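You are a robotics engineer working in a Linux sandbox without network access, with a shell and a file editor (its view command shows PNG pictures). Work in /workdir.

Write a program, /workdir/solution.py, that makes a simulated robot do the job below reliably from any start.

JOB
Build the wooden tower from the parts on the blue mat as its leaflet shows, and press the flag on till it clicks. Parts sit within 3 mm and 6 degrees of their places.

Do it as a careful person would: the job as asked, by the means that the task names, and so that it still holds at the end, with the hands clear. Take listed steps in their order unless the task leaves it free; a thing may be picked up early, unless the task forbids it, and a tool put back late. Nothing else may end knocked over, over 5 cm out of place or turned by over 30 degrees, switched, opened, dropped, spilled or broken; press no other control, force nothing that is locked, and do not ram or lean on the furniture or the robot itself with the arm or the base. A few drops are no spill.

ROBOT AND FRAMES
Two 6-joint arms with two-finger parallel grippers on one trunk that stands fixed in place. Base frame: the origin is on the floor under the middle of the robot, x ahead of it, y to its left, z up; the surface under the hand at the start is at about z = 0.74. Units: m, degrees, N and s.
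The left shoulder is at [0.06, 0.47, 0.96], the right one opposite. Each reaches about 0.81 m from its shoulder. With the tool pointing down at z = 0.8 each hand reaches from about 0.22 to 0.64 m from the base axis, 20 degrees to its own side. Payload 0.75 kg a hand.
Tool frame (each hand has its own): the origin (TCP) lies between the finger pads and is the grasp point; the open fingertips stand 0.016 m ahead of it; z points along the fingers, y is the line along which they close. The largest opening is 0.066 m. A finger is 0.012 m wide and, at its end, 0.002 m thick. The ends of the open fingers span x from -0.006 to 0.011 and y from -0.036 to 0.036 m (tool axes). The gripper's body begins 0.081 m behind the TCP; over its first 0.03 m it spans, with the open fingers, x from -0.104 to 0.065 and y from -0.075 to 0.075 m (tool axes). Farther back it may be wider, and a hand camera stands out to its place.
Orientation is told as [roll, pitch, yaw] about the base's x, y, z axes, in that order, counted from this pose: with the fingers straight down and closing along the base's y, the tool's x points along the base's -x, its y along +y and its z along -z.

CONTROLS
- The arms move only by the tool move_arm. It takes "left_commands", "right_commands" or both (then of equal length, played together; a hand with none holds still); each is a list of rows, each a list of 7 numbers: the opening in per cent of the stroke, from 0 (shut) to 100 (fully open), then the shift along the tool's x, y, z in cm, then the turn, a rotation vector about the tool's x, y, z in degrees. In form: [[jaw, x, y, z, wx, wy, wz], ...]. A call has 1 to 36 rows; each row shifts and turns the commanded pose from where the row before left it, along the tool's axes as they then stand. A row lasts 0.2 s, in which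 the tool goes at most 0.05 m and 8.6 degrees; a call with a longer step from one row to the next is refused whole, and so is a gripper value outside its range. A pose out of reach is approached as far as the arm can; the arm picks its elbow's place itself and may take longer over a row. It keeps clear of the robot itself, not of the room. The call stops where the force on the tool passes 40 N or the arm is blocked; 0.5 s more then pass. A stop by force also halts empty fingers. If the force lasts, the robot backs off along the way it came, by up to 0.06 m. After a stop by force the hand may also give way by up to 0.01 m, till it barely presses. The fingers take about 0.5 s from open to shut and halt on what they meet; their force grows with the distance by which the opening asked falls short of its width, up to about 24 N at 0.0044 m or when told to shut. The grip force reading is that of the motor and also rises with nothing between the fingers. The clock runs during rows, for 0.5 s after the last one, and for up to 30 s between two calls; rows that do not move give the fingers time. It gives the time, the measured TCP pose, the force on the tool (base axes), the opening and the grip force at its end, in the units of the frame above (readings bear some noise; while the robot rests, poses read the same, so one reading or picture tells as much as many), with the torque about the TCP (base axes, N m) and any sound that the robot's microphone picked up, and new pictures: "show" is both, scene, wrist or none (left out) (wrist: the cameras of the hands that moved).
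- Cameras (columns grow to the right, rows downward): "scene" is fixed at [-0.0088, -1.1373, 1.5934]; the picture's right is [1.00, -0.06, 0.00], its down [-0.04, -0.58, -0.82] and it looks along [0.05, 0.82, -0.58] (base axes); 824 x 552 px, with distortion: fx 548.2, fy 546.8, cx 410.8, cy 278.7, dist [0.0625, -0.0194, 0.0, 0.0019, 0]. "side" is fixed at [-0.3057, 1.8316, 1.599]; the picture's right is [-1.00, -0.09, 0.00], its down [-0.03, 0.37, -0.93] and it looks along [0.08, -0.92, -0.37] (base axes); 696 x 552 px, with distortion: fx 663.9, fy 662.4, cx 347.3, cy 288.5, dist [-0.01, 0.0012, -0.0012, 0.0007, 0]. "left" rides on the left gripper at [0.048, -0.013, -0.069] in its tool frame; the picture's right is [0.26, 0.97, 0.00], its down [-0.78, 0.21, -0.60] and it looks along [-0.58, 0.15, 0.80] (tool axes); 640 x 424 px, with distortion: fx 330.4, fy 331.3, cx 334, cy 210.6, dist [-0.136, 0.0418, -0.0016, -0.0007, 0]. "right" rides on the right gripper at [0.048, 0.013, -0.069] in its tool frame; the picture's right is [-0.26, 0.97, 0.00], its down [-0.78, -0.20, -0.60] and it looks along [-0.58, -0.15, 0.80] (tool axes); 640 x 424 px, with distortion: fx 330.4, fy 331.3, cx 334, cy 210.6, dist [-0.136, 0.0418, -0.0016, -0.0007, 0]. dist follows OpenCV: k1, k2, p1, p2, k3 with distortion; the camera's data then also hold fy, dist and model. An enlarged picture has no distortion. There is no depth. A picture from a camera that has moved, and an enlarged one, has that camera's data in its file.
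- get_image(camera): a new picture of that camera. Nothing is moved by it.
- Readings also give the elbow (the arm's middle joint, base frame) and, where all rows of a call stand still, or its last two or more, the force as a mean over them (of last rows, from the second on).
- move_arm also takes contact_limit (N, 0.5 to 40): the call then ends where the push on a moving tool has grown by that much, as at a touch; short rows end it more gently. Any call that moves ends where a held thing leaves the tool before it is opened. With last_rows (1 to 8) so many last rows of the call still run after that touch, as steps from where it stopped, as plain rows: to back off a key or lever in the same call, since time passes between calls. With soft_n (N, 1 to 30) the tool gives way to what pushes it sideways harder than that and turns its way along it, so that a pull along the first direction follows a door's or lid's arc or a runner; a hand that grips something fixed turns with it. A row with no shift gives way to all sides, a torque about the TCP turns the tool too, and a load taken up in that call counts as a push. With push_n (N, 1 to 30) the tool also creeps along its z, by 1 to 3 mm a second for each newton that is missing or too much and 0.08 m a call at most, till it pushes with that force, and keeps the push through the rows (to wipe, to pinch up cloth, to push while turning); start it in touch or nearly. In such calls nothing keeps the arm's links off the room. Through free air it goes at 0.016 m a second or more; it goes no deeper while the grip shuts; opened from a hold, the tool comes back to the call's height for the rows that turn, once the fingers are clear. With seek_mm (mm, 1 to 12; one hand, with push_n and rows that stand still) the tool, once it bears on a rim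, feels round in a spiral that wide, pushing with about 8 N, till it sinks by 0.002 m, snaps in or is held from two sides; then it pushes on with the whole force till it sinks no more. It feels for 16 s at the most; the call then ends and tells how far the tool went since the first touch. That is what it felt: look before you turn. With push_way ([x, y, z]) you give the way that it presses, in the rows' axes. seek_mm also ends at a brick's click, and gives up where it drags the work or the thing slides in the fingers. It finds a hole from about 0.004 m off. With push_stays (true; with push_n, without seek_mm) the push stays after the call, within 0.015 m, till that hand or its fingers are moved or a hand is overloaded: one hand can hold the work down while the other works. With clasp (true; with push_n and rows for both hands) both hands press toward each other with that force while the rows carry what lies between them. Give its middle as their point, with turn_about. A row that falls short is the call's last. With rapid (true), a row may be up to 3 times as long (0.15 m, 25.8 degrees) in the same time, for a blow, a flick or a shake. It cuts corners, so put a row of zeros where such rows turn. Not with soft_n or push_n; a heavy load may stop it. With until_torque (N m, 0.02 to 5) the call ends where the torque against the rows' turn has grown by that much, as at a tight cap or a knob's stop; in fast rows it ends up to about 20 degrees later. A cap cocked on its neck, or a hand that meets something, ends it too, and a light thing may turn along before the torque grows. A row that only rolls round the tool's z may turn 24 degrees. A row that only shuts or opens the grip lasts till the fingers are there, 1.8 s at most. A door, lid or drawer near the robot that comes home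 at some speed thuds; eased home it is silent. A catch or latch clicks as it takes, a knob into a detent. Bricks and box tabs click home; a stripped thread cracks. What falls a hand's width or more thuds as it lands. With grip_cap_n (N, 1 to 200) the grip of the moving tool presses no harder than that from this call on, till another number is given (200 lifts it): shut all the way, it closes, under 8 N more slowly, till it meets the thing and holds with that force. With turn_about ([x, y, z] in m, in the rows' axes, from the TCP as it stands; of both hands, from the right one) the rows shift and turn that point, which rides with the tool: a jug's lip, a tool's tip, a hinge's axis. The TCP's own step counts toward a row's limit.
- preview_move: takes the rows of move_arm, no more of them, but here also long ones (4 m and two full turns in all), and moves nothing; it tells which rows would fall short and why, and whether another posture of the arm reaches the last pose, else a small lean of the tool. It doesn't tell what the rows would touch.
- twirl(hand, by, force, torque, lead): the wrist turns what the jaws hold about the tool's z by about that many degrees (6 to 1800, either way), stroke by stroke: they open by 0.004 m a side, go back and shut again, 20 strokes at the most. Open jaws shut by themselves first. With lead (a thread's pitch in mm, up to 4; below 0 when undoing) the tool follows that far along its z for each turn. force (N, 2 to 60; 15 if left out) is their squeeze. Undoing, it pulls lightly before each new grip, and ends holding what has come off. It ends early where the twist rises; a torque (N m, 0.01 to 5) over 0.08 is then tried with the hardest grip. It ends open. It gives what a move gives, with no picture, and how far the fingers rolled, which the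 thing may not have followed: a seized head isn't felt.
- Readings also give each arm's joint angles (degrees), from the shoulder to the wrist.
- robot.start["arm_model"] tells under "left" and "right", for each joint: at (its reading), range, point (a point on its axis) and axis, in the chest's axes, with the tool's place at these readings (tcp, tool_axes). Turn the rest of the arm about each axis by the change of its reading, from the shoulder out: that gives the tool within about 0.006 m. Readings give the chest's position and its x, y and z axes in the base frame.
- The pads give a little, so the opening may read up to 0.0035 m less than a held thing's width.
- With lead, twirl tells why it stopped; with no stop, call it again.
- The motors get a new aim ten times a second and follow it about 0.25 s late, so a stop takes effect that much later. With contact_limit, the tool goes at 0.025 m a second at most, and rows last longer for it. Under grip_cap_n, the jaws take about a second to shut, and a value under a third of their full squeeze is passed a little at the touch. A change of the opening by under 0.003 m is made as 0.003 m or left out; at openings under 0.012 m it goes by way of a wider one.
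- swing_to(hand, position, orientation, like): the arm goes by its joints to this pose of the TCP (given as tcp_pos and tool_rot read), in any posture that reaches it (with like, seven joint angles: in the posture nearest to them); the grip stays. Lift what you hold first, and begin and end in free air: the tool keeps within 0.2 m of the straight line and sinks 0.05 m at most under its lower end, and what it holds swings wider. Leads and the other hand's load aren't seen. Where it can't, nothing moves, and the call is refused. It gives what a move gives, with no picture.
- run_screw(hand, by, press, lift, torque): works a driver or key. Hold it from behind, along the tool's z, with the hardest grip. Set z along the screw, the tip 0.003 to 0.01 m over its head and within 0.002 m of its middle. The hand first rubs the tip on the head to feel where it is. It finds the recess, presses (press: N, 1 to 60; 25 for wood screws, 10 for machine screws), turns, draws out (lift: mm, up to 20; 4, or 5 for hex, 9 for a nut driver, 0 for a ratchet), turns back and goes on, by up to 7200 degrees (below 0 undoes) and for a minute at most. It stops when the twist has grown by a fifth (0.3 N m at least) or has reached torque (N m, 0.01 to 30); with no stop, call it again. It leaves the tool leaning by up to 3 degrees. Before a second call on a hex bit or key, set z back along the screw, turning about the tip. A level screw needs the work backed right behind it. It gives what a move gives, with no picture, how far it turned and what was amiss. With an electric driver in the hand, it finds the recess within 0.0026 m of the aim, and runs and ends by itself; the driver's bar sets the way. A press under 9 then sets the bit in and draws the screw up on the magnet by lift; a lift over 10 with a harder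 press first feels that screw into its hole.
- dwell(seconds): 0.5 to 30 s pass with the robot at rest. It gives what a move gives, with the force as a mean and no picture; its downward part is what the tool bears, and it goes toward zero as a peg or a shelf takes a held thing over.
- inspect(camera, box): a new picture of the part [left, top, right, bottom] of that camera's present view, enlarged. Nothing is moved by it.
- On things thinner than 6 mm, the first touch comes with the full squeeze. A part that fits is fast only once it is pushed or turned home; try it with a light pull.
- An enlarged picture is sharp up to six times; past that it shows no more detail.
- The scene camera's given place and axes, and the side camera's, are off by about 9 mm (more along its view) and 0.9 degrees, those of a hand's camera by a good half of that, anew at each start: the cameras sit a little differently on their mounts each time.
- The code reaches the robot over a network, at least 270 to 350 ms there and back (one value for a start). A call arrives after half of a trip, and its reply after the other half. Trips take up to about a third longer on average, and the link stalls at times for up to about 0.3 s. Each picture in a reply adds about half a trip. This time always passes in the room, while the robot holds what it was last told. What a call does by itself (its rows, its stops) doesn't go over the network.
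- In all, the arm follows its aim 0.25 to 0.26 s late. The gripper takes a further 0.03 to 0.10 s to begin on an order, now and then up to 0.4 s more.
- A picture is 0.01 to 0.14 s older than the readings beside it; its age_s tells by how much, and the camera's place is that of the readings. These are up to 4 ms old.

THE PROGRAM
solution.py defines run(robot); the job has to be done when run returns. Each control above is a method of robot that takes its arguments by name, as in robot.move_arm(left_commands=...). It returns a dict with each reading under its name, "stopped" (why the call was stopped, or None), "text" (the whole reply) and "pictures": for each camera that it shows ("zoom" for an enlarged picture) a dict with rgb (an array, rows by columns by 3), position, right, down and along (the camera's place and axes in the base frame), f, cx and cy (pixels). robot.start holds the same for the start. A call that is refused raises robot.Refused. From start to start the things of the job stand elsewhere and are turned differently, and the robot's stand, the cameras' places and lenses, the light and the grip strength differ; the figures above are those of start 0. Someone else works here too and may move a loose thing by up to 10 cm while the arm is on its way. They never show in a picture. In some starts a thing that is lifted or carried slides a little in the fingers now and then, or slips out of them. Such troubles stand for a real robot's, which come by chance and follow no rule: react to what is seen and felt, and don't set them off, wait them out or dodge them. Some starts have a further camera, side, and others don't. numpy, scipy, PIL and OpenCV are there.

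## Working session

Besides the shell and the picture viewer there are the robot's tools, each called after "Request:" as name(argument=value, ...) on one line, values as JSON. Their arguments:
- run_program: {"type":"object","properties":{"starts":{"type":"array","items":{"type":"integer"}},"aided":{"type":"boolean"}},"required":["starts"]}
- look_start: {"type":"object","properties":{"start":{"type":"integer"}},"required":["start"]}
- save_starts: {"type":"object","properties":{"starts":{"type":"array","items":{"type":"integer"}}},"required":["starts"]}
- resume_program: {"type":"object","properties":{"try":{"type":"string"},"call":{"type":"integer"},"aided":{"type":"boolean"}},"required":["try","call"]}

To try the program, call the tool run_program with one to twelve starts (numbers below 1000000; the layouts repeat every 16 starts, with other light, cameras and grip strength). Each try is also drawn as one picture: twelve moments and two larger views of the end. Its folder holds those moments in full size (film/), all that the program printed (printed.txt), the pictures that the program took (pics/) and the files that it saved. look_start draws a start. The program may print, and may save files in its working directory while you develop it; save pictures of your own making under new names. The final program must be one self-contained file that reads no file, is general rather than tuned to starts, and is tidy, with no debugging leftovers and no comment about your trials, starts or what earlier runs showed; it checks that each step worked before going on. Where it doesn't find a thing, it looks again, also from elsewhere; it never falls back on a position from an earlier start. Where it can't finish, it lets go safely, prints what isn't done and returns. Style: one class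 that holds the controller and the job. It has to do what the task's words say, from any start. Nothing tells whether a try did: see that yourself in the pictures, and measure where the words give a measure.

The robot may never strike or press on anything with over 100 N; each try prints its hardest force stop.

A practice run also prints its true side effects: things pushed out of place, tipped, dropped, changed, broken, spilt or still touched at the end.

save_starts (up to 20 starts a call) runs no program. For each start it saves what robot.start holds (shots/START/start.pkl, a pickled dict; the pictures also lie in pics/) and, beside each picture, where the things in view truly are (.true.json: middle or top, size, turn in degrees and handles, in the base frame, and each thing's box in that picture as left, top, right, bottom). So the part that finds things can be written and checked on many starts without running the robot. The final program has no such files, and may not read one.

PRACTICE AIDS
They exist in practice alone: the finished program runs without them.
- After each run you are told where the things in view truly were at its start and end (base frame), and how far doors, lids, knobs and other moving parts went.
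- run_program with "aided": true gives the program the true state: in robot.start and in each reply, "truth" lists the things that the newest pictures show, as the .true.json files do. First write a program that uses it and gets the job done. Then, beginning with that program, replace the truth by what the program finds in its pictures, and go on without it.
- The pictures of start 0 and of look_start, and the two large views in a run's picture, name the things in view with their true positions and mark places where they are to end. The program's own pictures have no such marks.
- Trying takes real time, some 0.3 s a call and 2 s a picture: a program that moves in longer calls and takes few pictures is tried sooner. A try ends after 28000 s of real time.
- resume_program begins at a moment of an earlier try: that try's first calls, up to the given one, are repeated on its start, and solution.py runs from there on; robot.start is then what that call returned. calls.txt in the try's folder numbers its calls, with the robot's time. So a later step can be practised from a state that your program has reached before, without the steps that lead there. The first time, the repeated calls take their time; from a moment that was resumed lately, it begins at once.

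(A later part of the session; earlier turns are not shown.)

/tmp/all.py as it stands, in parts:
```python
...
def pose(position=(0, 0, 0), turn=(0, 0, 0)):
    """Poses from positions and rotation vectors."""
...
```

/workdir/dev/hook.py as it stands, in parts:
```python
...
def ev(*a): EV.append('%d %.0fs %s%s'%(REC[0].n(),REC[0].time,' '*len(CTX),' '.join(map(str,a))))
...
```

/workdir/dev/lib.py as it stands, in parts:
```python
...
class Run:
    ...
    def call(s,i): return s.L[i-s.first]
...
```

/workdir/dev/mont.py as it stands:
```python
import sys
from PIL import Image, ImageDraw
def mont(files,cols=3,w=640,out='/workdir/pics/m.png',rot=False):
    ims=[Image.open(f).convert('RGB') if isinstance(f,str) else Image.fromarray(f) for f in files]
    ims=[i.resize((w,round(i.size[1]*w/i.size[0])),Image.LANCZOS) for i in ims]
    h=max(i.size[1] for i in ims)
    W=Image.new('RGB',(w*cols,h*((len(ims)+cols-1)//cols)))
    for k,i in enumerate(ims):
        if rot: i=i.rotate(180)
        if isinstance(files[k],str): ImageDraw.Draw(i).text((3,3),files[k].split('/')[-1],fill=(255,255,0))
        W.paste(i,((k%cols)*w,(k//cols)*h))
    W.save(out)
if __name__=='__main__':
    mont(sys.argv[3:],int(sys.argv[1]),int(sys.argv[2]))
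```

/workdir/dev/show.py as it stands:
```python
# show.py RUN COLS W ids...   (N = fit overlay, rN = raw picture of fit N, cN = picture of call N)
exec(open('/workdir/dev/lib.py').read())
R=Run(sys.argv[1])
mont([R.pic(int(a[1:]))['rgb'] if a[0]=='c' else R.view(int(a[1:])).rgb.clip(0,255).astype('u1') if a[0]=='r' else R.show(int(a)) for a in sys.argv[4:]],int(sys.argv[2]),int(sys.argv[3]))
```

View /workdir/runs/020_start2/film.png

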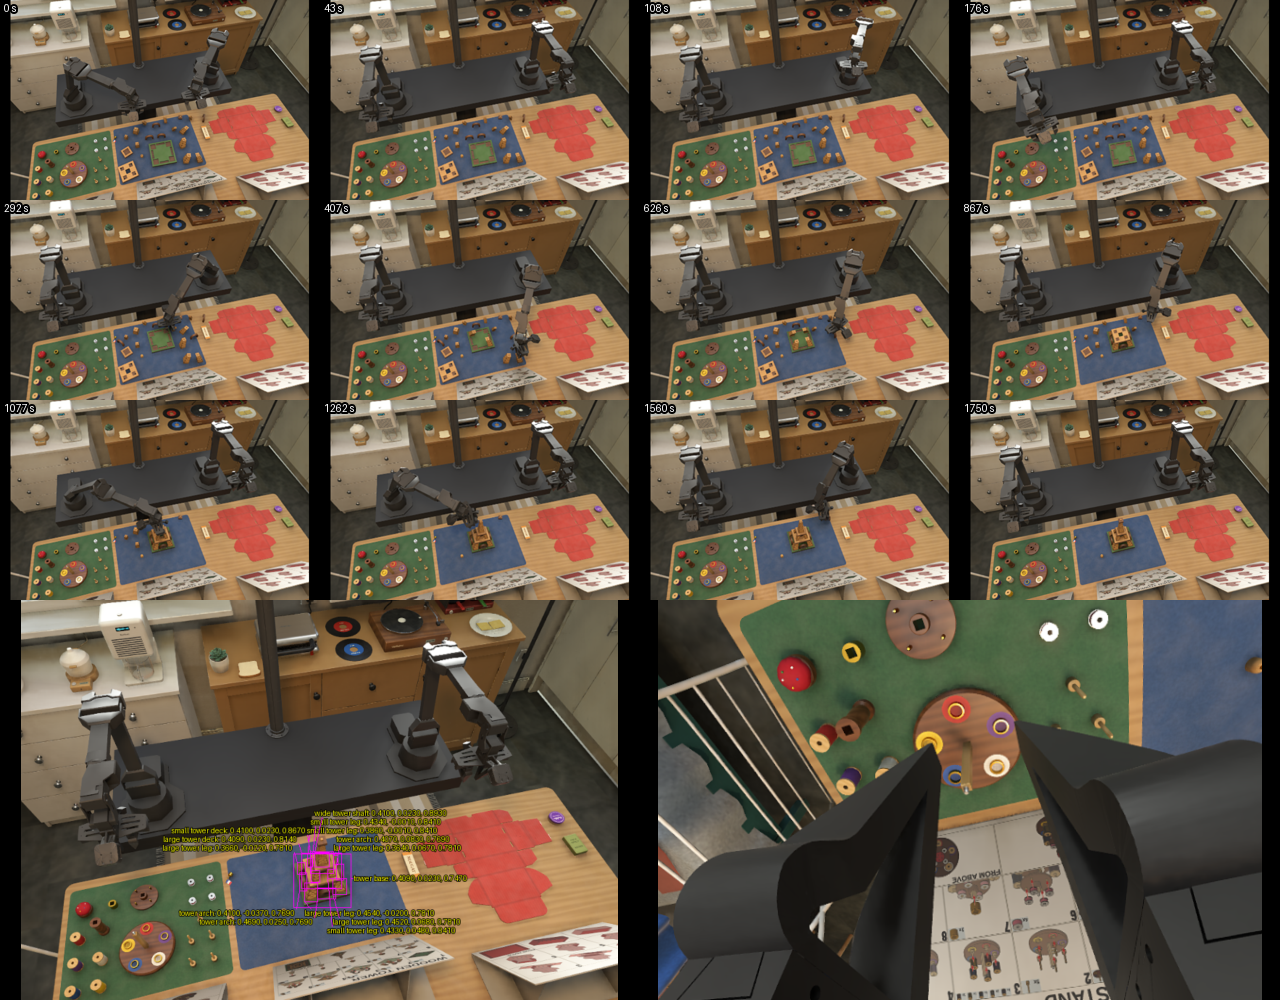

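```bash
cd /workdir && cat > dev/ev.sh <<'E'
#!/bin/bash
# ev.sh DIR FROM TO
awk -v a=$2 -v b=$3 '$1>=a && $1<=b' /workdir/runs/$1/ev.txt | sed -E 's/\[ +/[/g; s/ +/ /g; s/\. /.0 /g; s/\.\]/.0]/g; s/ [0-9]+s / /' | cut -c1-140
E
chmod +x dev/ev.sh; dev/ev.sh 020_start2 203 251
```

```text
203 #91 check search large leg sc 0.80 seen 0.87 [0.1 0.0 -0.2 -0.4 -0.1 0.0 ]
203 CHECKPOINT 7 built 4
203 pick left arch at [438.0 243.0] tilt 0 effort 1.3
204 mv miss [-2.2 -1.3 -0.7 -0.0 -0.1 0.2] F [1.4, -1.3, 3.0] w 21.3
205 #92 check search arch sc 0.83 seen 0.82 [0.4 -0.2 0.4 0.4 -0.1 -0.2]
206 mv miss [-0.7 -0.6 -0.3 -0.0 0.3 -0.2] F [-8.5, 4.6, 1.9] w 21.3
207 mv miss [0.0 -0.4 0.5 -0.1 -0.2 0.0 ] F [0.4, -0.6, 2.9] w 21.3
208 seat left arch 
208 sight left arch [60.0 -0.0 8.0] y-90.0
210 #93 check_held search arch sc 0.69 seen 0.61 [0.8 -0.4 0.2 1.0 -1.2 0.7]
210 #94 check_held fit arch sc 0.70 seen 0.60 [0.0 -0.1 0.1 0.3 -0.3 0.4]
210 #95 sight search base sc 0.77 seen 0.26 [0.8 0.3 0.2 0.1 0.2 0.1]
210 #96 sight fit base sc 0.82 seen 0.11 [-0.1 0.1 0.3 -0.0 -0.2 -0.2]
210 -> [403.0 83.6 748.6] y1.4
210 insert left [403.0 83.6 748.6] y1.4 6
211 mv miss [0.0 0.2 -0.1 0.3 0.2 0.1] F [-9.6, 8.3, 0.5] w 11.2
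212 mv miss [1.1 -0.6 -0.1 0.1 -0.1 0.1] F [1.7, -1.1, 3.5] w 11.2
213 mv miss [0.7 -0.1 0.7 0.1 -0.1 0.1] F [0.3, -0.7, 3.2] w 11.2
214 mv miss [1.1 -0.5 0.4 -0.0 -0.2 0.1] F [9.2, -9.4, -4.0] w 11.2
215 mv miss [0.5 0.2 0.3 -0.0 -0.2 0.1] F [9.6, -11.8, -3.9] w 11.2
216 mv miss [0.1 0.2 3.9 0.0 -0.1 0.1] F [-0.8, 0.5, 7.8] w 11.2
217 mv miss [1.0 -0.0 4.4 -0.1 -0.1 -0.1] F [-10.2, 9.7, 6.2] w 11.2
218 mv miss [0.7 -1.0 3.9 -0.4 -0.2 -0.2] F [-9.9, 10.6, 6.0] w 11.2
218 -> False
219 sight left arch [60.0 -0.0 8.0] y-90.0
221 #97 check_held search arch sc 0.73 seen 0.61 [-0.7 0.4 0.4 -1.0 1.1 -0.3]
221 #98 check_held fit arch sc 0.74 seen 0.61 [-0.3 0.1 0.3 -0.2 1.0 -0.1]
221 #99 sight search base sc 0.77 seen 0.25 [0.1 -0.1 -0.3 0.1 0.3 -0.1]
221 #100 sight fit base sc 0.82 seen 0.11 [-0.2 0.1 0.3 0.0 -0.2 -0.2]
221 -> [403.1 83.4 748.1] y1.3
221 insert left [403.1 83.4 748.1] y1.3 6
222 mv miss [0.9 0.9 -0.3 -0.1 0.0 -0.0 ] F [9.7, -11.1, -3.3] w 11.2
223 mv miss [-0.2 2.4 -1.4 0.4 0.2 -0.0 ] F [-5.0, 4.6, 1.5] w 11.2
224 mv miss [-0.6 -0.8 -0.9 -0.1 -0.1 0.1] F [1.7, -2.2, 3.3] w 11.2
225 mv miss [1.8 -0.2 1.8 0.0 -0.1 0.1] F [-1.5, 0.6, -4.8] w 11.2
226 mv miss [0.6 0.5 -0.1 -0.1 -0.2 0.1] F [10.2, -9.8, -3.4] w 11.2
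227 mv miss [-0.1 -0.1 0.3 0.1 0.1 -0.1] F [-8.8, 10.2, 1.3] w 11.2
228 mv miss [0.1 -0.5 1.9 0.1 0.1 -0.0 ] F [-0.5, 1.4, 5.6] w 11.2
229 mv miss [0.1 -0.1 1.0 -0.2 -0.1 -0.2] F [-8.6, 8.3, 2.3] w 11.2
230 mv miss [0.9 -0.6 3.2 -0.1 -0.2 -0.2] F [-4.5, 4.6, 4.8] w 11.2
230 -> True
231 #101 check_held search arch sc 0.71 seen 0.61 [0.3 -0.0 -0.5 0.1 -0.1 0.0 ]
231 #102 check_held fit arch sc 0.72 seen 0.62 [0.3 0.0 -0.3 -0.2 -0.9 -0.2]
232 sight left arch [60.0 -0.0 8.0] y-90.0
234 #103 check_held search arch sc 0.72 seen 0.62 [-0.1 0.0 0.5 -0.1 0.4 0.2]
234 #104 check_held fit arch sc 0.73 seen 0.61 [-0.3 0.0 0.3 0.1 0.9 0.1]
234 #105 sight search base sc 0.77 seen 0.26 [0.4 -0.3 -0.0 0.1 0.2 0.0 ]
234 #106 sight fit base sc 0.82 seen 0.12 [-0.1 0.1 0.3 0.0 -0.2 -0.2]
234 -> [403.5 83.2 748.4] y1.3
234 insert left [403.5 83.2 748.4] y1.3 6
235 mv miss [0.7 -0.3 0.7 -0.2 0.0 0.0 ] F [10.5, -10.0, -3.5] w 11.2
236 mv miss [0.3 0.4 2.1 -0.1 -0.1 0.2] F [0.6, 0.2, 3.0] w 11.2
237 mv miss [-0.1 0.6 0.4 -0.1 -0.0 0.1] F [1.3, -0.2, 3.0] w 11.2
238 mv miss [1.8 -1.3 2.6 -0.3 -0.3 0.0 ] F [-4.2, 6.6, 3.7] w 11.2
239 mv miss [0.5 0.0 2.3 -0.2 -0.3 0.1] F [-8.8, 8.6, 4.3] w 11.2
240 mv miss [0.4 0.0 2.3 -0.2 -0.2 -0.1] F [-9.7, 9.4, 3.7] w 11.2
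240 -> False
241 sight left arch [60.0 -0.0 8.0] y-90.0
243 #107 check_held search arch sc 0.74 seen 0.61 [-0.3 0.1 0.2 -0.2 0.8 -0.1]
243 #108 check_held fit arch sc 0.74 seen 0.61 [-0.2 0.0 0.1 0.0 0.7 0.0 ]
243 #109 sight search base sc 0.77 seen 0.26 [-0.1 -0.0 -0.0 0.1 0.2 -0.0 ]
243 #110 sight fit base sc 0.82 seen 0.12 [-0.1 0.1 0.3 0.0 -0.2 -0.2]
243 -> [403.4 83.1 748.4] y1.3
243 insert left [403.4 83.1 748.4] y1.3 6
244 mv miss [-0.1 0.6 0.7 -0.1 0.1 0.2] F [10.0, -10.5, -2.6] w 11.2
245 mv miss [-0.4 0.8 -1.5 0.3 0.0 -0.1] F [1.1, -0.9, 2.9] w 11.2
246 mv miss [-0.2 0.6 -0.0 0.3 0.0 -0.1] F [-0.6, -1.1, 3.1] w 11.2
247 mv miss [0.1 0.2 0.7 0.1 -0.1 -0.0 ] F [7.9, -9.2, -4.9] w 11.2
248 mv miss [-0.1 0.4 1.2 -0.0 -0.1 -0.0 ] F [-2.0, 1.4, 4.4] w 11.2
249 mv miss [0.3 0.3 2.2 -0.1 0.0 -0.2] F [-6.4, 7.4, 2.9] w 11.2
249 -> True
250 #111 check_held search arch sc 0.69 seen 0.62 [0.6 -0.1 -1.2 -0.2 0.1 -0.7]
250 #112 check_held fit arch sc 0.69 seen 0.62 [0.2 -0.0 -0.2 -0.1 -0.0 -0.1]
251 RAISE RuntimeError('the arch does not go in')
251 back_off
```

```bash
cd /workdir && dev/ev.sh 020_start2 527 660 | grep -v "check_held search" | sed -E 's/ F \[.*//' 
```

```text
527 seat right narrow shaft 
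527 sight right narrow shaft [0.0 0.0 208.3] y-90.0
529 #227 check_held fit narrow shaft sc 0.82 seen 0.83 [-0.0 -0.0 0.0 -0.0 -0.0 0.0]
529 #228 sight search base sc 0.78 seen 0.22 [0.5 0.7 -0.8 -0.1 -0.0 0.0 ]
529 #229 sight fit middle shaft sc 0.82 seen 0.97 [-0.1 0.0 -0.2 0.0 -0.2 -0.3]
529 -> [405.8 23.7 947.2] y1.2
529 insert right [405.8 23.7 947.2] y1.2 8.1
530 mv miss [-1.4 -0.1 1.1 -0.0 -0.3 -0.1]
531 mv miss [-1.2 -0.2 -0.6 0.2 0.0 -0.0 ]
532 mv miss [-0.7 -0.6 -2.2 -0.3 0.3 0.0 ]
533 mv miss [-0.4 -0.1 1.3 -0.0 -0.0 0.0 ]
534 mv miss [-0.3 -0.2 -1.7 -0.1 0.3 -0.2]
535 mv miss [0.0 1.1 3.0 0.3 0.0 -0.2]
535 -> True
536 #231 check_held fit narrow shaft sc 0.83 seen 0.83 [-0.0 0.0 0.0 -0.0 -0.0 0.0]
536 release right
538 mv miss [1.3 0.1 1.1 0.0 0.1 -0.2]
539 #232 check search narrow shaft sc 0.79 seen 0.96 [-0.2 -0.7 -0.0 -0.1 -0.5 0.1]
539 CHECKPOINT 22 built 17
539 pick left cabin at [269.0 195.0] tilt 20 effort 1.5
540 mv miss [1.3 -0.5 1.8 -0.1 0.1 -0.1]
541 mv miss [-2.0 -1.2 0.8 0.3 0.0 -0.4]
542 #233 check search cabin sc 0.81 seen 0.92 [0.6 -4.3 3.6 0.1 -0.5 0.1]
543 mv miss [-0.5 -0.2 0.5 0.1 -0.2 0.2]
544 #234 check search cabin sc 0.82 seen 0.89 [0.1 0.2 -0.3 0.0 -0.3 0.1]
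545 mv miss [-0.4 -0.4 -0.3 0.0 -0.1 -0.2]
546 mv miss [-0.7 -1.3 -0.4 0.0 -0.1 -0.2]
547 seat left cabin 
547 sight left cabin [0.0 0.0 242.8] y180.0
550 #236 check_held fit cabin sc 0.81 seen 0.92 [-0.0 0.0 0.0 -0.1 -0.0 -0.0 ]
550 #237 sight search base sc 0.72 seen 0.26 [-2.6 0.2 0.2 -0.0 0.3 -0.1]
550 #238 sight fit narrow shaft sc 0.78 seen 0.97 [-0.2 0.0 -0.2 0.2 0.1 0.1]
550 -> [404.3 23.8 982.8] y-88.8
550 insert left [404.3 23.8 982.8] y-88.8 8.1
551 mv miss [-1.3 -0.3 0.7 -0.0 -0.2 0.2]
552 mv miss [-0.2 -0.5 -0.0 0.1 0.1 -0.0 ]
553 mv miss [0.2 -1.4 0.2 -0.1 0.1 -0.2]
554 mv miss [1.5 -0.5 -0.2 0.1 -0.2 0.1]
555 mv miss [-0.1 -0.9 -0.1 -0.0 0.1 -0.2]
556 mv miss [0.1 -0.2 -1.9 0.0 0.1 0.3]
557 mv miss [-0.0 -0.4 -0.9 -0.1 -0.1 0.0 ]
558 mv miss [0.0 -0.7 -0.7 -0.1 0.1 0.2]
558 -> True
559 #240 check_held fit cabin sc 0.83 seen 0.92 [0.0 -0.0 -0.0 0.0 0.0 0.0]
560 sight left cabin [0.0 0.0 242.8] y180.0
562 #242 check_held fit cabin sc 0.81 seen 0.92 [-0.0 0.0 0.0 -0.0 -0.0 -0.1]
562 #243 sight search base sc 0.72 seen 0.26 [0.5 -0.4 -0.1 0.1 0.3 0.1]
562 #244 sight fit narrow shaft sc 0.76 seen 0.97 [-0.1 -0.0 -0.1 -0.0 0.1 0.2]
562 -> [405.1 22.9 982.6] y-88.8
562 insert left [405.1 22.9 982.6] y-88.8 8.1
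563 mv miss [-0.4 -1.7 0.5 -0.4 0.0 0.0 ]
564 mv miss [-1.2 0.9 -0.5 0.1 0.0 -0.1]
565 mv miss [-0.7 0.7 -1.3 0.3 0.1 -0.3]
566 mv miss [0.5 -0.0 1.5 -0.2 -0.2 0.2]
567 mv miss [0.5 -1.6 0.0 -0.4 -0.0 0.0 ]
568 mv miss [0.5 -0.0 6.2 -0.6 -0.6 0.2]
568 -> False
569 sight left cabin [0.0 0.0 242.8] y180.0
571 #246 check_held fit cabin sc 0.80 seen 0.92 [-0.0 -0.0 0.0 0.0 -0.0 0.0]
571 #247 sight search base sc 0.73 seen 0.26 [-0.4 0.6 -0.1 0.2 0.5 0.0 ]
571 #248 sight fit narrow shaft sc 0.77 seen 0.97 [0.1 0.0 0.2 0.2 0.0 0.1]
571 -> [405.4 22.9 982.9] y-88.7
571 insert left [405.4 22.9 982.9] y-88.7 8.1
572 mv miss [-0.4 -1.8 -0.2 -0.0 -0.2 -0.1]
573 mv miss [0.7 0.7 -0.9 0.0 0.2 -0.2]
574 mv miss [0.7 0.8 -0.5 -0.1 0.1 -0.1]
575 mv miss [1.3 0.1 -0.6 -0.3 -0.1 -0.0 ]
576 mv miss [0.9 -0.2 -0.3 -0.3 -0.1 0.0 ]
577 mv miss [0.9 0.0 -0.2 -0.2 -0.1 0.0 ]
578 mv miss [0.4 0.2 0.7 0.2 -0.0 0.1]
579 mv miss [-0.7 0.3 -1.2 0.0 0.1 -0.0 ]
580 mv miss [-1.2 -0.2 -0.9 -0.1 0.3 0.2]
580 -> True
581 #250 check_held fit cabin sc 0.83 seen 0.91 [0.0 0.0 -0.0 -0.0 0.0 -0.0]
582 sight left cabin [0.0 0.0 242.8] y180.0
584 #252 check_held fit cabin sc 0.81 seen 0.91 [0.0 0.0 -0.0 -0.0 0.0 -0.0]
584 #253 sight search base sc 0.71 seen 0.26 [0.3 -0.6 0.0 0.2 0.4 0.0 ]
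584 #254 sight fit narrow shaft sc 0.76 seen 0.97 [-0.1 -0.0 -0.0 0.1 -0.1 0.2]
584 -> [405.1 22.1 982.8] y-88.7
584 insert left [405.1 22.1 982.8] y-88.7 8.1
585 mv miss [0.2 -1.4 0.8 -0.2 -0.3 0.1]
586 mv miss [-0.2 -0.1 1.3 0.1 -0.0 -0.1]
587 mv miss [-0.2 0.2 -0.2 0.2 0.0 0.0 ]
588 mv miss [0.1 0.0 0.4 0.1 -0.0 -0.1]
589 mv miss [0.2 -0.4 5.9 -0.6 -0.5 0.0 ]
589 -> False
590 RAISE RuntimeError('the cabin does not go in')
590 back_off
591 CHECKPOINT 23 built 17
591 put_aside left
591 set_down left [310.0 240.0 740.0] y80.0
593 mv miss [-2.2 3.5 -0.3 0.4 0.2 0.1]
594 #256 check_held fit cabin sc 0.79 seen 0.92 [0.0 -0.0 -0.0 0.1 0.0 0.0 ]
595 mv miss [-0.6 0.8 0.7 0.0 0.3 -0.2]
596 mv miss [-1.7 -0.4 0.9 -0.0 0.1 0.0 ]
596 release left
598 mv miss [-0.3 -0.2 0.9 -0.1 0.1 0.1]
599 #257 check search cabin sc 0.83 seen 0.89 [-0.2 0.4 0.9 0.3 -0.3 -0.0 ]
599 CHECKPOINT 24 built 17
599 pick left cabin at [316.0 239.0] tilt 20 effort 1.5
600 mv miss [-1.4 -0.1 -0.3 -0.1 -0.1 -0.1]
601 #258 check search cabin sc 0.81 seen 0.92 [0.1 -0.3 0.6 -0.1 0.0 -0.1]
602 mv miss [-1.5 0.9 -0.8 -0.0 -0.0 0.3]
603 mv miss [-1.8 0.8 -0.5 -0.1 0.4 -0.2]
604 mv miss [-1.0 -0.8 -1.2 -0.1 -0.1 0.3]
605 seat left cabin 
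605 sight left cabin [0.0 0.0 242.8] y90.0
607 #260 check_held fit cabin sc 0.81 seen 0.94 [-0.0 0.0 0.0 -0.0 0.0 -0.0]
607 #261 sight search base sc 0.72 seen 0.25 [0.1 0.2 -0.1 0.3 0.4 0.0 ]
607 #262 sight fit narrow shaft sc 0.76 seen 0.97 [-0.0 -0.0 0.2 0.0 -0.0 0.3]
607 -> [405.3 22.2 982.8] y-178.7
607 insert left [405.3 22.2 982.8] y-178.7 8.1
608 mv miss [0.7 -1.4 -1.3 0.3 -0.0 0.2]
609 mv miss [0.7 -1.2 -0.2 0.3 -0.1 0.0 ]
610 mv miss [0.1 -1.3 0.2 -0.3 -0.1 -0.0 ]
611 mv miss [-1.2 0.6 -1.3 0.2 0.3 -0.0 ]
612 mv miss [0.8 -0.5 3.2 -0.2 -0.3 -0.1]
613 mv miss [0.7 -0.5 -2.2 0.0 0.0 0.2]
614 mv miss [-0.0 -0.9 0.7 -0.2 0.1 -0.2]
615 mv miss [0.9 -0.5 1.0 -0.0 -0.1 -0.0 ]
616 mv miss [1.0 -0.4 6.7 -0.7 -0.6 0.3]
616 -> False
617 sight left cabin [0.0 0.0 242.8] y90.0
619 #264 check_held fit cabin sc 0.81 seen 0.94 [-0.0 0.0 0.0 -0.0 0.0 -0.0]
619 #265 sight search base sc 0.72 seen 0.27 [-0.0 -0.0 -0.2 0.3 0.5 -0.0 ]
619 #266 sight fit narrow shaft sc 0.77 seen 0.97 [0.1 -0.0 0.3 -0.0 -0.0 0.3]
619 -> [405.7 22.0 982.8] y-178.7
619 insert left [405.7 22.0 982.8] y-178.7 8.1
620 mv miss [1.4 -1.6 -1.4 0.0 -0.1 0.3]
621 mv miss [0.2 0.1 -0.9 -0.0 -0.2 0.2]
622 mv miss [1.0 -0.1 -1.8 0.1 0.1 0.0 ]
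623 mv miss [0.4 0.5 -0.0 0.1 0.0 -0.0 ]
624 mv miss [0.9 -0.1 0.1 0.0 -0.0 -0.0 ]
625 mv miss [0.6 0.2 -0.3 0.1 -0.0 -0.0 ]
625 -> True
626 #268 check_held fit cabin sc 0.80 seen 0.94 [-0.0 0.0 0.0 -0.0 0.0 -0.0]
626 release left
628 mv miss [0.4 0.7 1.0 -0.0 -0.1 0.0 ]
629 #269 check search cabin sc 0.82 seen 0.93 [-0.9 -0.1 -1.2 -1.6 1.6 0.0 ]
629 RAISE RuntimeError('the cabin has not stayed in its seat')
629 back_off
630 CHECKPOINT 25 built 17
630 pick left cabin at [405.0 30.0] tilt 21 effort 1.8
631 mv miss [-0.9 -1.2 -1.1 -0.1 -0.1 -0.1]
632 #270 check search cabin sc 0.81 seen 0.89 [-0.1 -0.5 0.5 -0.2 0.3 -0.2]
633 mv miss [-0.3 -1.1 -1.2 -0.0 -0.0 0.1]
634 mv miss [1.0 0.5 -1.7 0.1 0.1 0.1]
635 mv miss [0.2 0.5 1.1 -0.1 -0.0 0.1]
636 seat left cabin 
636 sight left cabin [0.0 0.0 242.8] y90.0
638 #272 check_held fit cabin sc 0.82 seen 0.90 [-0.0 -0.0 0.0 0.1 -0.1 0.0 ]
638 #273 sight search base sc 0.71 seen 0.28 [0.0 0.1 0.1 0.3 0.4 0.0 ]
638 #274 sight fit narrow shaft sc 0.77 seen 0.97 [-0.1 -0.1 -0.1 -0.0 -0.1 0.3]
638 -> [405.2 22.4 982.8] y-178.7
638 insert left [405.2 22.4 982.8] y-178.7 8.1
639 mv miss [0.4 0.1 0.0 0.1 -0.1 0.2]
640 mv miss [0.6 0.1 0.2 0.0 -0.0 0.0 ]
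641 mv miss [0.4 0.0 0.3 0.0 -0.0 -0.0 ]
642 mv miss [0.2 -0.3 0.0 -0.1 -0.1 -0.3]
643 mv miss [1.1 -1.5 5.9 -0.7 -0.3 -0.0 ]
643 -> False
644 sight left cabin [0.0 0.0 242.8] y90.0
646 #276 check_held fit cabin sc 0.80 seen 0.90 [-0.0 -0.0 0.0 0.0 0.0 0.0]
646 #277 sight search base sc 0.74 seen 0.25 [0.2 0.0 0.0 0.4 0.5 -0.1]
646 #278 sight fit narrow shaft sc 0.78 seen 0.97 [-0.1 -0.1 -0.1 -0.2 -0.0 0.1]
646 -> [405.7 22.0 982.7] y-178.8
646 insert left [405.7 22.0 982.7] y-178.8 8.1
647 mv miss [0.7 -1.8 -0.7 0.1 -0.0 -0.1]
648 mv miss [0.3 -1.1 0.3 -0.0 -0.2 -0.1]
649 mv miss [0.4 -0.1 0.4 0.0 -0.1 0.2]
650 mv miss [0.1 0.8 -4.6 0.3 -0.0 0.1]
651 mv miss [0.7 0.6 -0.7 0.2 -0.2 0.2]
651 -> True
652 #280 check_held fit cabin sc 0.81 seen 0.90 [0.0 0.0 -0.0 -0.0 0.0 -0.0]
653 sight left cabin [0.0 0.0 242.8] y90.0
655 #282 check_held fit cabin sc 0.81 seen 0.90 [0.0 -0.0 -0.0 0.0 0.0 -0.0]
655 #283 sight search base sc 0.73 seen 0.25 [0.2 -1.4 0.3 0.2 0.6 0.0 ]
655 #284 sight fit narrow shaft sc 0.77 seen 0.97 [-0.0 -0.1 -0.0 -0.2 -0.1 0.1]
655 -> [406.2 21.4 983.0 ] y-178.8
655 insert left [406.2 21.4 983.0 ] y-178.8 8.1
656 mv miss [0.3 -1.2 -2.5 0.2 -0.1 0.0 ]
657 mv miss [-0.5 -1.1 -0.8 0.2 -0.0 -0.1]
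658 mv miss [-0.7 -0.4 -0.9 0.2 -0.0 -0.1]
659 mv miss [0.4 -0.4 2.2 -0.4 -0.5 -0.2]
660 mv miss [0.1 0.6 -0.7 0.1 -0.0 0.2]
```

```bash
cd /workdir && python3 dev/show.py 20.2 2 720 234 r234 236 238 240 269; python3 - <<'E'
exec(open('/workdir/dev/lib.py').read())
for run in ('20.2','20.0'):
  R=Run(run); z={}
  for k,f in enumerate(R.fits):
    if f.ctx=='check' and f.r.pose[2,3]<746 and f.r.pose[2,2]>.95: z.setdefault(SHID[id(f.shape)],[]).append(round(f.r.pose[2,3]-740,1))
  for n,v in z.items(): print(run,n,np.array(v))
E
```

```text
20.2 arch [ 0.4  0.5  0.7  0.3  1.4  1.7  1.1  1.9  0.9  0.   0.6  2.1 -0.1]
20.2 base [ 0.3 -0.4]
20.2 large leg [1.2 0.5 0.6 0.6 0.8 1.3]
20.2 large deck [0.1]
20.2 small leg [0.3 0.2 0.7 0.5 0.7 1.1]
20.2 small deck [-0.]
20.2 wide shaft [1.4]
20.2 middle shaft [0.2]
20.2 narrow shaft [1.]
20.2 cabin [-0.9 -1.1 -0.2  0.4 -0.6 -0.1]
20.0 large leg [1.6 1.3 0.1 3.9 2.  1.9 1.6 3.6 1.9 2.1 1.9]
20.0 small leg [0.8 0.9 1.2 1.9 1.9 1.1 1.6 1.5 0.9 1.5 2.2 1.7]
20.0 middle shaft [ 2.   1.4 -0.5 -0.3]
20.0 narrow shaft [ 1.1  1.  -0.3 -0.1]
20.0 cabin [ 0.7  1.  -1.6 -1.2]
20.0 base [0.5 0.5]
20.0 arch [1.3 1.3 0.6 0.5 1.  1.3 0.2 1.1 0.7 0.7]
20.0 large deck [-0.6]
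20.0 small deck [-0.4]
20.0 wide shaft [-0.6]
20.0 dome [1.8]
```

View /workdir/pics/m.png

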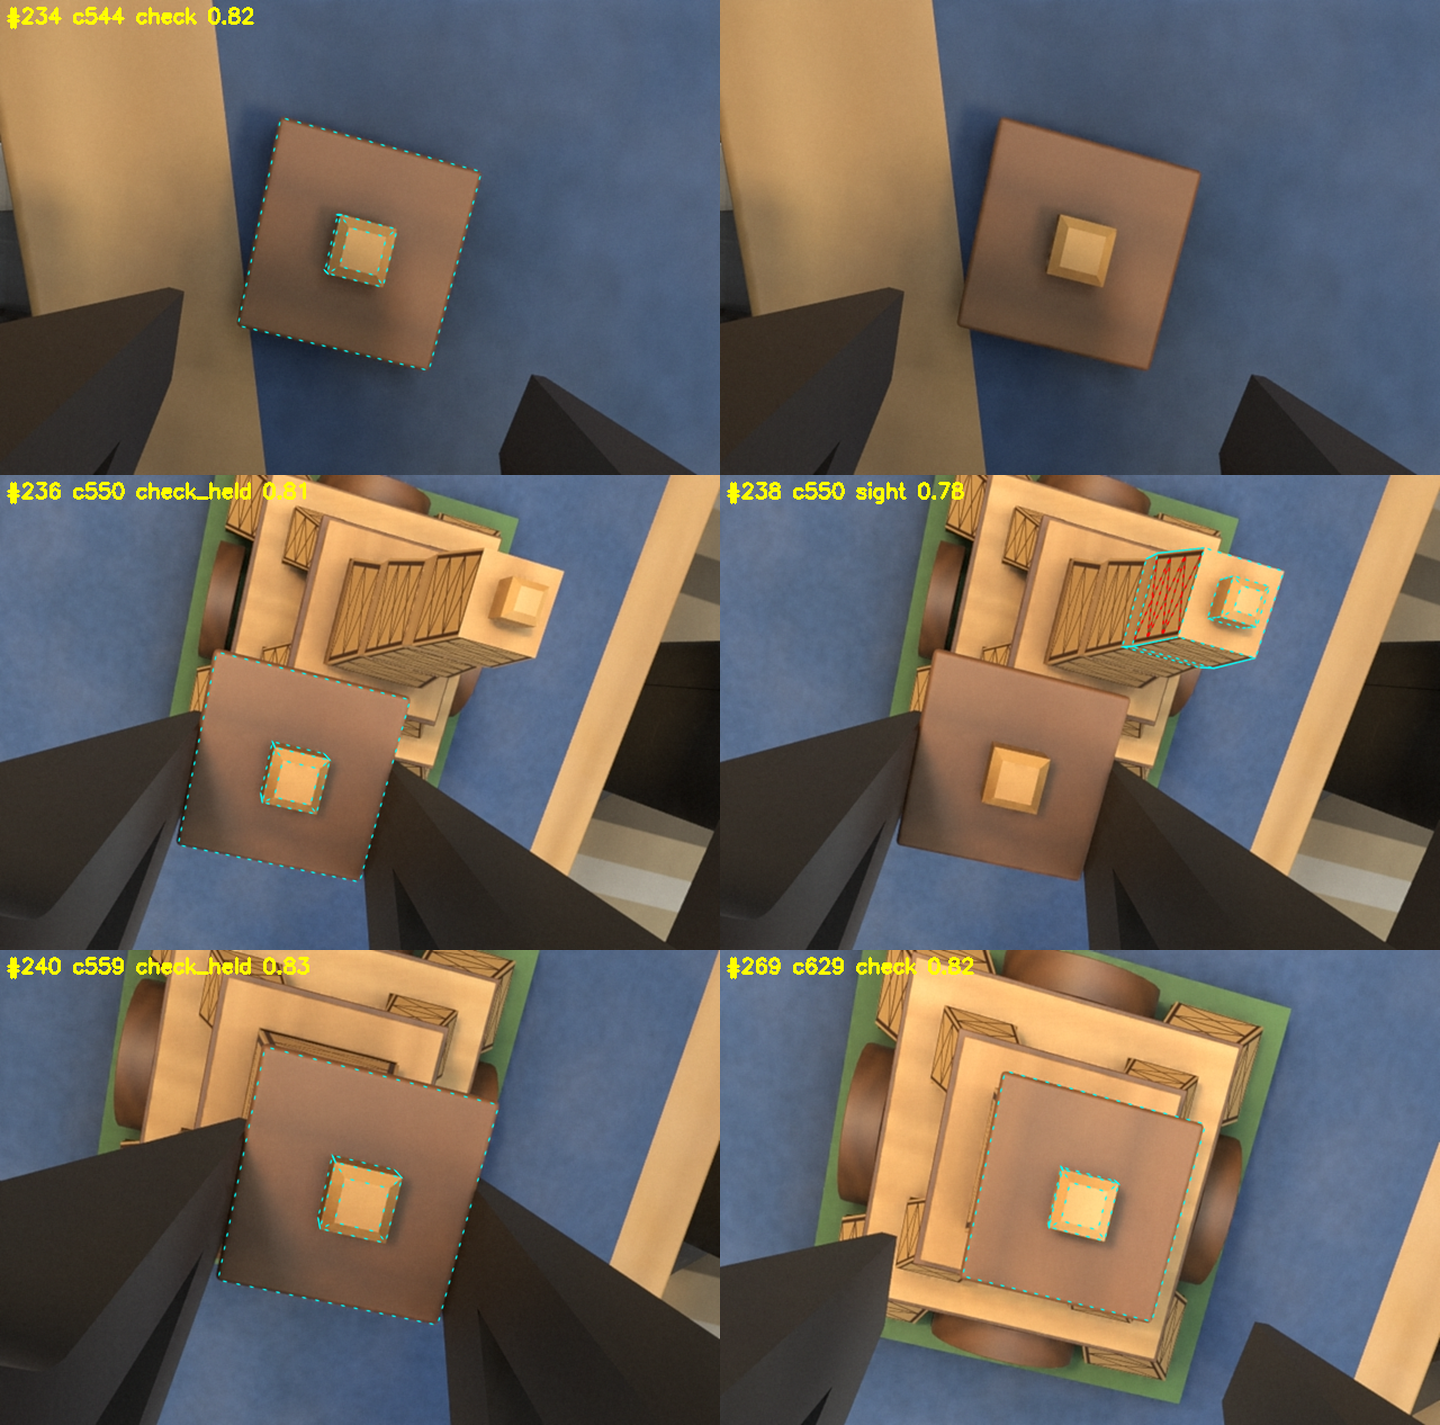

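```bash
cd /workdir && grep -v "mv miss\|#[0-9]" runs/020_start0/ev.txt | grep "pick\|RAISE\|-> [TF]\|!!\|find_" | sed -E 's/\[ +/[/g; s/ +/ /g; s/ [0-9]+s / /' | cut -c1-75 | tr '\n' ';' | sed 's/ pick/\n pick/g; s/effort //g' | awk 'NR>5'
```

```text
 pick right middle shaft at [330. 16.] tilt 0 0.8;189
 pick right narrow shaft at [421. -96.] tilt 0 0.6;205
 pick right cabin at [310. -74.] tilt 1 0.6;219
 pick right base at [487. -174.] tilt 0 0.7;229
 pick right large leg at [277. -141.] tilt 18 1.3;242 -> True;246
 pick left large leg at [523. 148.] tilt 20 1.6;265 -> True;269
 pick left large leg at [541. 82.] tilt 18 1.7;283 -> True;287
 pick left large leg at [591. 138.] tilt 18 2.1;302 -> True;306
 pick left arch at [310. 131.] tilt 0 1.4;322 -> True;326
 pick right arch at [378. -269.] tilt 0 1.4;341 -> True;345
 pick left arch at [283. 231.] tilt 1 1.5;361 -> False;370 -> False;383 -> True;393 -> False;394 RAISE RuntimeError('the arch does not go in');402
 pick left arch at [293. 141.] tilt 0 1.5;415 -> True;419 RAISE RuntimeError('the arch has not stayed in its seat');420
 pick right arch at [318. -6.] tilt 3 1.5;433 -> True;445 -> True;449
 pick left arch at [459. 115.] tilt 10 2.5;464 -> True;468
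 pick right large deck at [535. -261.] tilt 0 0.7;484 -> True;488
 pick right small leg at [315. -245.] tilt 16 1.0;503 -> True;507
 pick right small leg at [343. -178.] tilt 16 1.1;522 -> True;526
 pick left small leg at [365. 122.] tilt 16 2.7;542 -> False;553 -> False;564 -> True;568
 pick left small leg at [406. 156.] tilt 15 2.8;582 -> True;586
 pick right small deck at [360. -346.] tilt 10 0.8;600 -> True;604
 pick right wide shaft at [530. -363.] tilt 10 0.8;617 -> True;621 RAISE RuntimeError('the wide shaft has not stayed in its seat');622
 pick right wide shaft at [378. -9.] tilt 10 0.8;635 -> True;639
 pick right middle shaft at [431. -252.] tilt 10 0.9;656 -> True;660
 pick right narrow shaft at [481. -301.] tilt 10 1.4;677 -> True;681
 pick right cabin at [449. -349.] tilt 19 1.5;696 -> True;700
 pick right dome at [292. -324.] tilt 20 2.1;705 find_hole right;721 -> True;725
 pick right flag at [410. -184.] tilt 1 10.9 ->stop;738
 pick right flag at [396. -197.] tilt 40 5.4;754 -> True;761 !! ['heard: snap'] None;763 -> False;766 RAISE RuntimeError('the tower is not where it was');770 !! [] stopped in row 6 (right hand): the force on the tool passed its l;770 RAISE RuntimeError('stopped in row 6 (right hand): the force on the too;775 !! [] stopped in row 12 (right hand): the force on the tool passed its ;775 RAISE RuntimeError('stopped in row 12 (right hand): the force on the to;776 !! ['heard: thud, thud'] None;777 !! [] stopped in row 25 (right hand): the force on the tool passed its ;777 RAISE RuntimeError('stopped in row 25 (right hand): the force on the to;782 !! [] stopped in row 12 (right hand): the force on the tool passed its ;782 RAISE RuntimeError('stopped in row 12 (right hand): the force on the to;
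```

View /workdir/runs/020_start0/film.png

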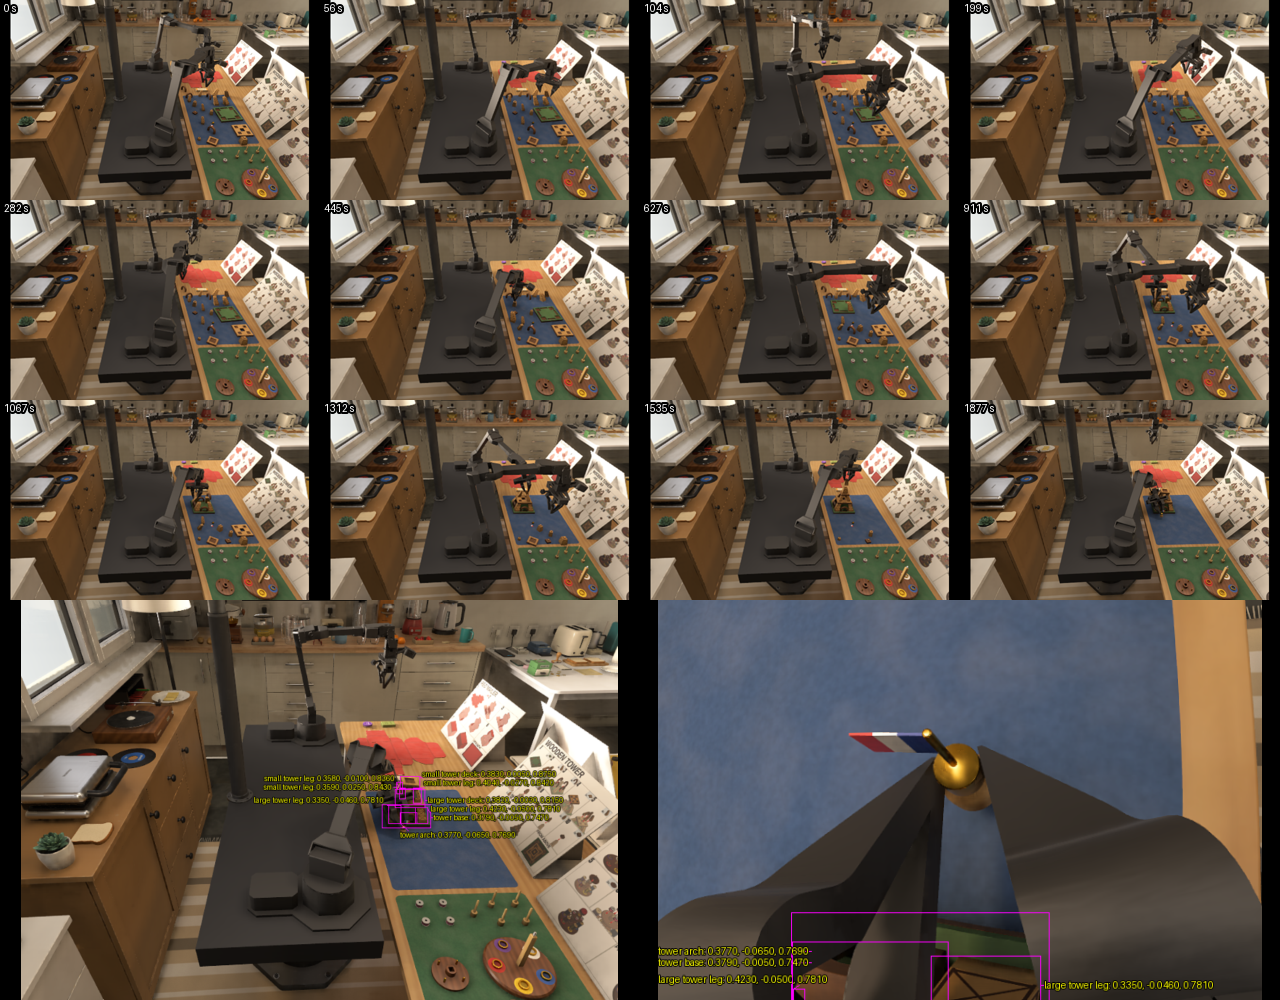

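```bash
cd /workdir && dev/ev.sh 020_start0 700 783 | grep -v "check_held search\|mv miss" | cut -c1-120; python3 - <<'E'
exec(open('/workdir/dev/lib.py').read())
R=Run('20.0')
for i in range(752,765):
    n,kw,r=R.call(i)
    if n=='move_arm': print(i,np.array(r['right_tcp_pos'])*1000,r['right_tool_rot'],r['right_wrist_force'],r.get('right_mean force'),r['right_width'],r['right_grip_force'],[k for k in r if 'heard' in k],r.get('heard'))
E
```

```text
700 #307 check search cabin sc 0.81 seen 0.95 [0.4 0.2 -1.1 0.5 -0.6 -0.9]
700 CHECKPOINT 30 built 18
700 pick right dome at [292.0 -324.0] tilt 20 effort 2.1
702 #308 check search dome sc 0.85 seen 0.95 [-0.7 1.4 -0.4 -0.1 0.2 0.0 ]
705 find_hole right
708 #309 find_hole search dome sc 0.45 seen 0.94 [-0.2 4.5 0.7 -0.3 -2.3 -0.7]
708 #310 find_hole fit dome sc 0.64 seen 1.00 [0.0 0.4 0.0 -0.2 -10.8 -0.1]
708 #311 find_hole fit dome sc 0.83 seen 1.00 [0.1 0.1 0.1 -0.5 -14.0 0.2]
708 #312 find_hole fit dome sc 0.83 seen 1.00 [0.1 0.1 0.1 -0.5 0.1 0.2]
708 #313 find_hole fit dome sc 0.83 seen 1.00 [0.1 0.0 0.1 -0.4 14.3 0.2]
708 #314 find_hole fit dome sc 0.64 seen 1.00 [0.0 0.3 -0.0 -0.1 11.8 -0.0 ]
708 #315 find_hole fit dome sc 0.55 seen 1.00 [0.0 0.3 -0.0 -0.0 0.8 -0.1]
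709 seat right dome 
709 sight right dome [0.0 0.0 254.7] y-90.0
712 #317 check_held fit dome sc 0.83 seen 0.86 [-0.0 -0.0 0.0 -0.1 0.0 0.2]
712 #318 sight search base sc 0.75 seen 0.14 [-1.9 -1.2 0.8 0.3 0.5 -0.2]
712 #319 sight fit cabin sc 0.80 seen 0.62 [-0.4 -0.2 -1.0 0.1 -0.2 -0.1]
712 -> [379.6 -9.6 994.5] y-92.0
712 insert right [379.6 -9.6 994.5] y-92.0 7.1
721 -> True
722 #321 check_held fit dome sc 0.81 seen 0.86 [0.0 0.0 -0.0 0.1 -0.0 -0.1]
722 release right
725 #322 check search dome sc 0.80 seen 0.95 [-0.0 -1.2 0.2 0.3 0.2 -0.0 ]
725 CHECKPOINT 31 built 19
725 pick right flag at [410.0 -184.0] tilt 1 effort 10.9 ->stop
728 #323 check search flag sc 0.76 seen 0.97 [-2.7 -1.2 1.3 0.7 0.5 0.1]
731 set_down right [408.8 -204.0 747.0 ] y-140.0
733 #325 check_held fit flag sc 0.76 seen 0.92 [-0.0 -0.0 0.0 0.2 -0.1 0.0 ]
735 release right
738 #326 check search flag sc 0.75 seen 0.97 [-0.3 -0.6 -0.3 1.3 -0.8 0.0 ]
738 CHECKPOINT 32 built 19
738 pick right flag at [396.0 -197.0] tilt 40 effort 5.4
740 #327 check search flag sc 0.78 seen 0.99 [0.5 0.7 1.2 -0.4 0.5 0.0 ]
744 seat right flag 
744 sight right flag [0.0 0.0 271.7] y90.0
747 #329 check_held fit flag sc 0.75 seen 0.92 [0.0 0.0 -0.0 0.1 -0.0 -0.0 ]
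747 #330 sight search base sc 0.66 seen 0.06 [0.5 0.1 1.0 0.2 0.1 0.3]
747 #331 sight fit dome sc 0.71 seen 0.73 [-0.1 -0.3 1.1 0.1 -0.0 0.0 ]
747 -> [378.7 -9.3 1013.8] y88.3
747 insert right [378.7 -9.3 1013.8] y88.3 6
754 -> True
754 press right [378.7 -9.3 1013.8] y88.3
761 !! ['heard: snap'] None
763 -> False
764 sight right flag [0.0 0.0 271.7] y90.0
766 #333 check_held fit flag sc 0.77 seen 0.95 [0.0 0.0 -0.0 0.1 -0.0 -0.1]
766 #334 sight search base sc 0.41 seen 0.07 [-0.6 0.5 -1.2 0.2 -0.0 -0.0 ]
766 #335 sight fit dome sc 0.22 seen 0.85 [0.8 1.2 0.7 0.1 0.0 0.0 ]
766 RAISE RuntimeError('the tower is not where it was')
766 back_off
767 CHECKPOINT 33 built 19
767 put_aside right
767 set_down right [333.6 -150.0 740.0 ] y0.0
769 #337 check_held fit flag sc 0.76 seen 0.94 [0.0 0.0 -0.0 -0.0 0.0 0.0]
770 !! [] stopped in row 6 (right hand): the force on the tool passed its limit at 40 N (the readings are from after the
770 RAISE RuntimeError('stopped in row 6 (right hand): the force on the tool passed its limit at 40 N (the readings are 
770 back_off
771 CHECKPOINT 34 built 19
771 put_aside right
771 set_down right [333.6 -150.0 740.0 ] y0.0
773 #339 check_held fit flag sc 0.77 seen 0.94 [-0.0 -0.0 0.0 0.0 -0.0 -0.0]
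775 !! [] stopped in row 12 (right hand): the force on the tool passed its limit at 40 N (the readings are from after th
775 RAISE RuntimeError('stopped in row 12 (right hand): the force on the tool passed its limit at 40 N (the readings are
775 back_off
776 !! ['heard: thud, thud'] None
776 CHECKPOINT 35 built 19
776 put_aside right
776 set_down right [333.6 -150.0 740.0 ] y0.0
777 !! [] stopped in row 25 (right hand): the force on the tool passed its limit at 40 N (the readings are from after th
777 RAISE RuntimeError('stopped in row 25 (right hand): the force on the tool passed its limit at 40 N (the readings are
778 put_aside right
778 set_down right [333.6 -150.0 740.0 ] y0.0
780 #341 check_held fit flag sc 0.77 seen 0.94 [0.0 0.0 -0.0 0.0 0.0 0.0]
782 !! [] stopped in row 12 (right hand): the force on the tool passed its limit at 40 N (the readings are from after th
782 RAISE RuntimeError('stopped in row 12 (right hand): the force on the tool passed its limit at 40 N (the readings are
752 [ 368.4  -17.3 1032.1] [-5.4, 46.8, -170.6] [-1.4, -0.2, 1.8] None 0.0129 24.4 [] None
753 [ 368.3  -18.2 1023.6] [-5.2, 46.8, -170.5] [-1.8, -3.7, 0.6] None 0.0129 24.0 [] None
754 [ 367.9  -18.  1022. ] [-5.5, 46.8, -170.7] [0.6, 0.5, 3.7] None 0.0129 24.0 [] None
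755 [ 368.   -18.6 1021.4] [-5.5, 46.7, -170.8] [-0.2, -1.9, 1.6] [0.04, -1.2, 2.24] 0.0129 23.7 [] None
756 [ 367.5  -18.6 1020.9] [-5.7, 46.5, -171.1] [-1.4, -2.3, 4.9] [-0.28, -1.99, 4.39] 0.0129 24.2 [] None
757 [ 366.9  -18.7 1020.9] [-5.8, 46.3, -171.3] [-0.7, -0.5, 8.4] [-0.31, -1.29, 7.59] 0.0129 24.0 [] None
758 [ 366.7  -18.5 1020.6] [-6.0, 46.2, -171.5] [-1.3, -1.3, 10.1] [-0.94, -2.22, 9.93] 0.0129 23.7 [] None
759 [ 366.4  -17.7 1020.3] [-6.2, 46.0, -171.6] [0.6, 0.6, 14.4] [-0.28, 0.16, 13.63] 0.0129 24.0 [] None
760 [ 365.9  -18.3 1019.5] [-6.3, 45.8, -171.9] [0.0, -1.9, 15.7] [-0.89, -2.34, 15.28] 0.0129 23.8 [] None
761 [ 365.5  -18.7 1018.2] [-6.4, 45.4, -172.2] [-1.5, -3.2, 16.1] [-1.62, -3.65, 16.03] 0.0129 23.7 ['heard'] snap
762 [ 366.6  -18.1 1018.1] [-6.7, 45.5, -172.3] [-0.2, -3.4, 18.2] [0.85, -0.02, 20.46] 0.0133 23.5 [] None
763 [ 366.7  -18.2 1018. ] [-6.7, 45.5, -172.3] [-0.1, -3.0, 18.6] [-0.46, -3.35, 18.51] 0.0133 23.4 [] None
764 [ 366.3  -17.8 1036.9] [-7.4, 45.5, -172.9] [2.1, 4.3, -2.8] None 0.0133 24.2 [] None
```

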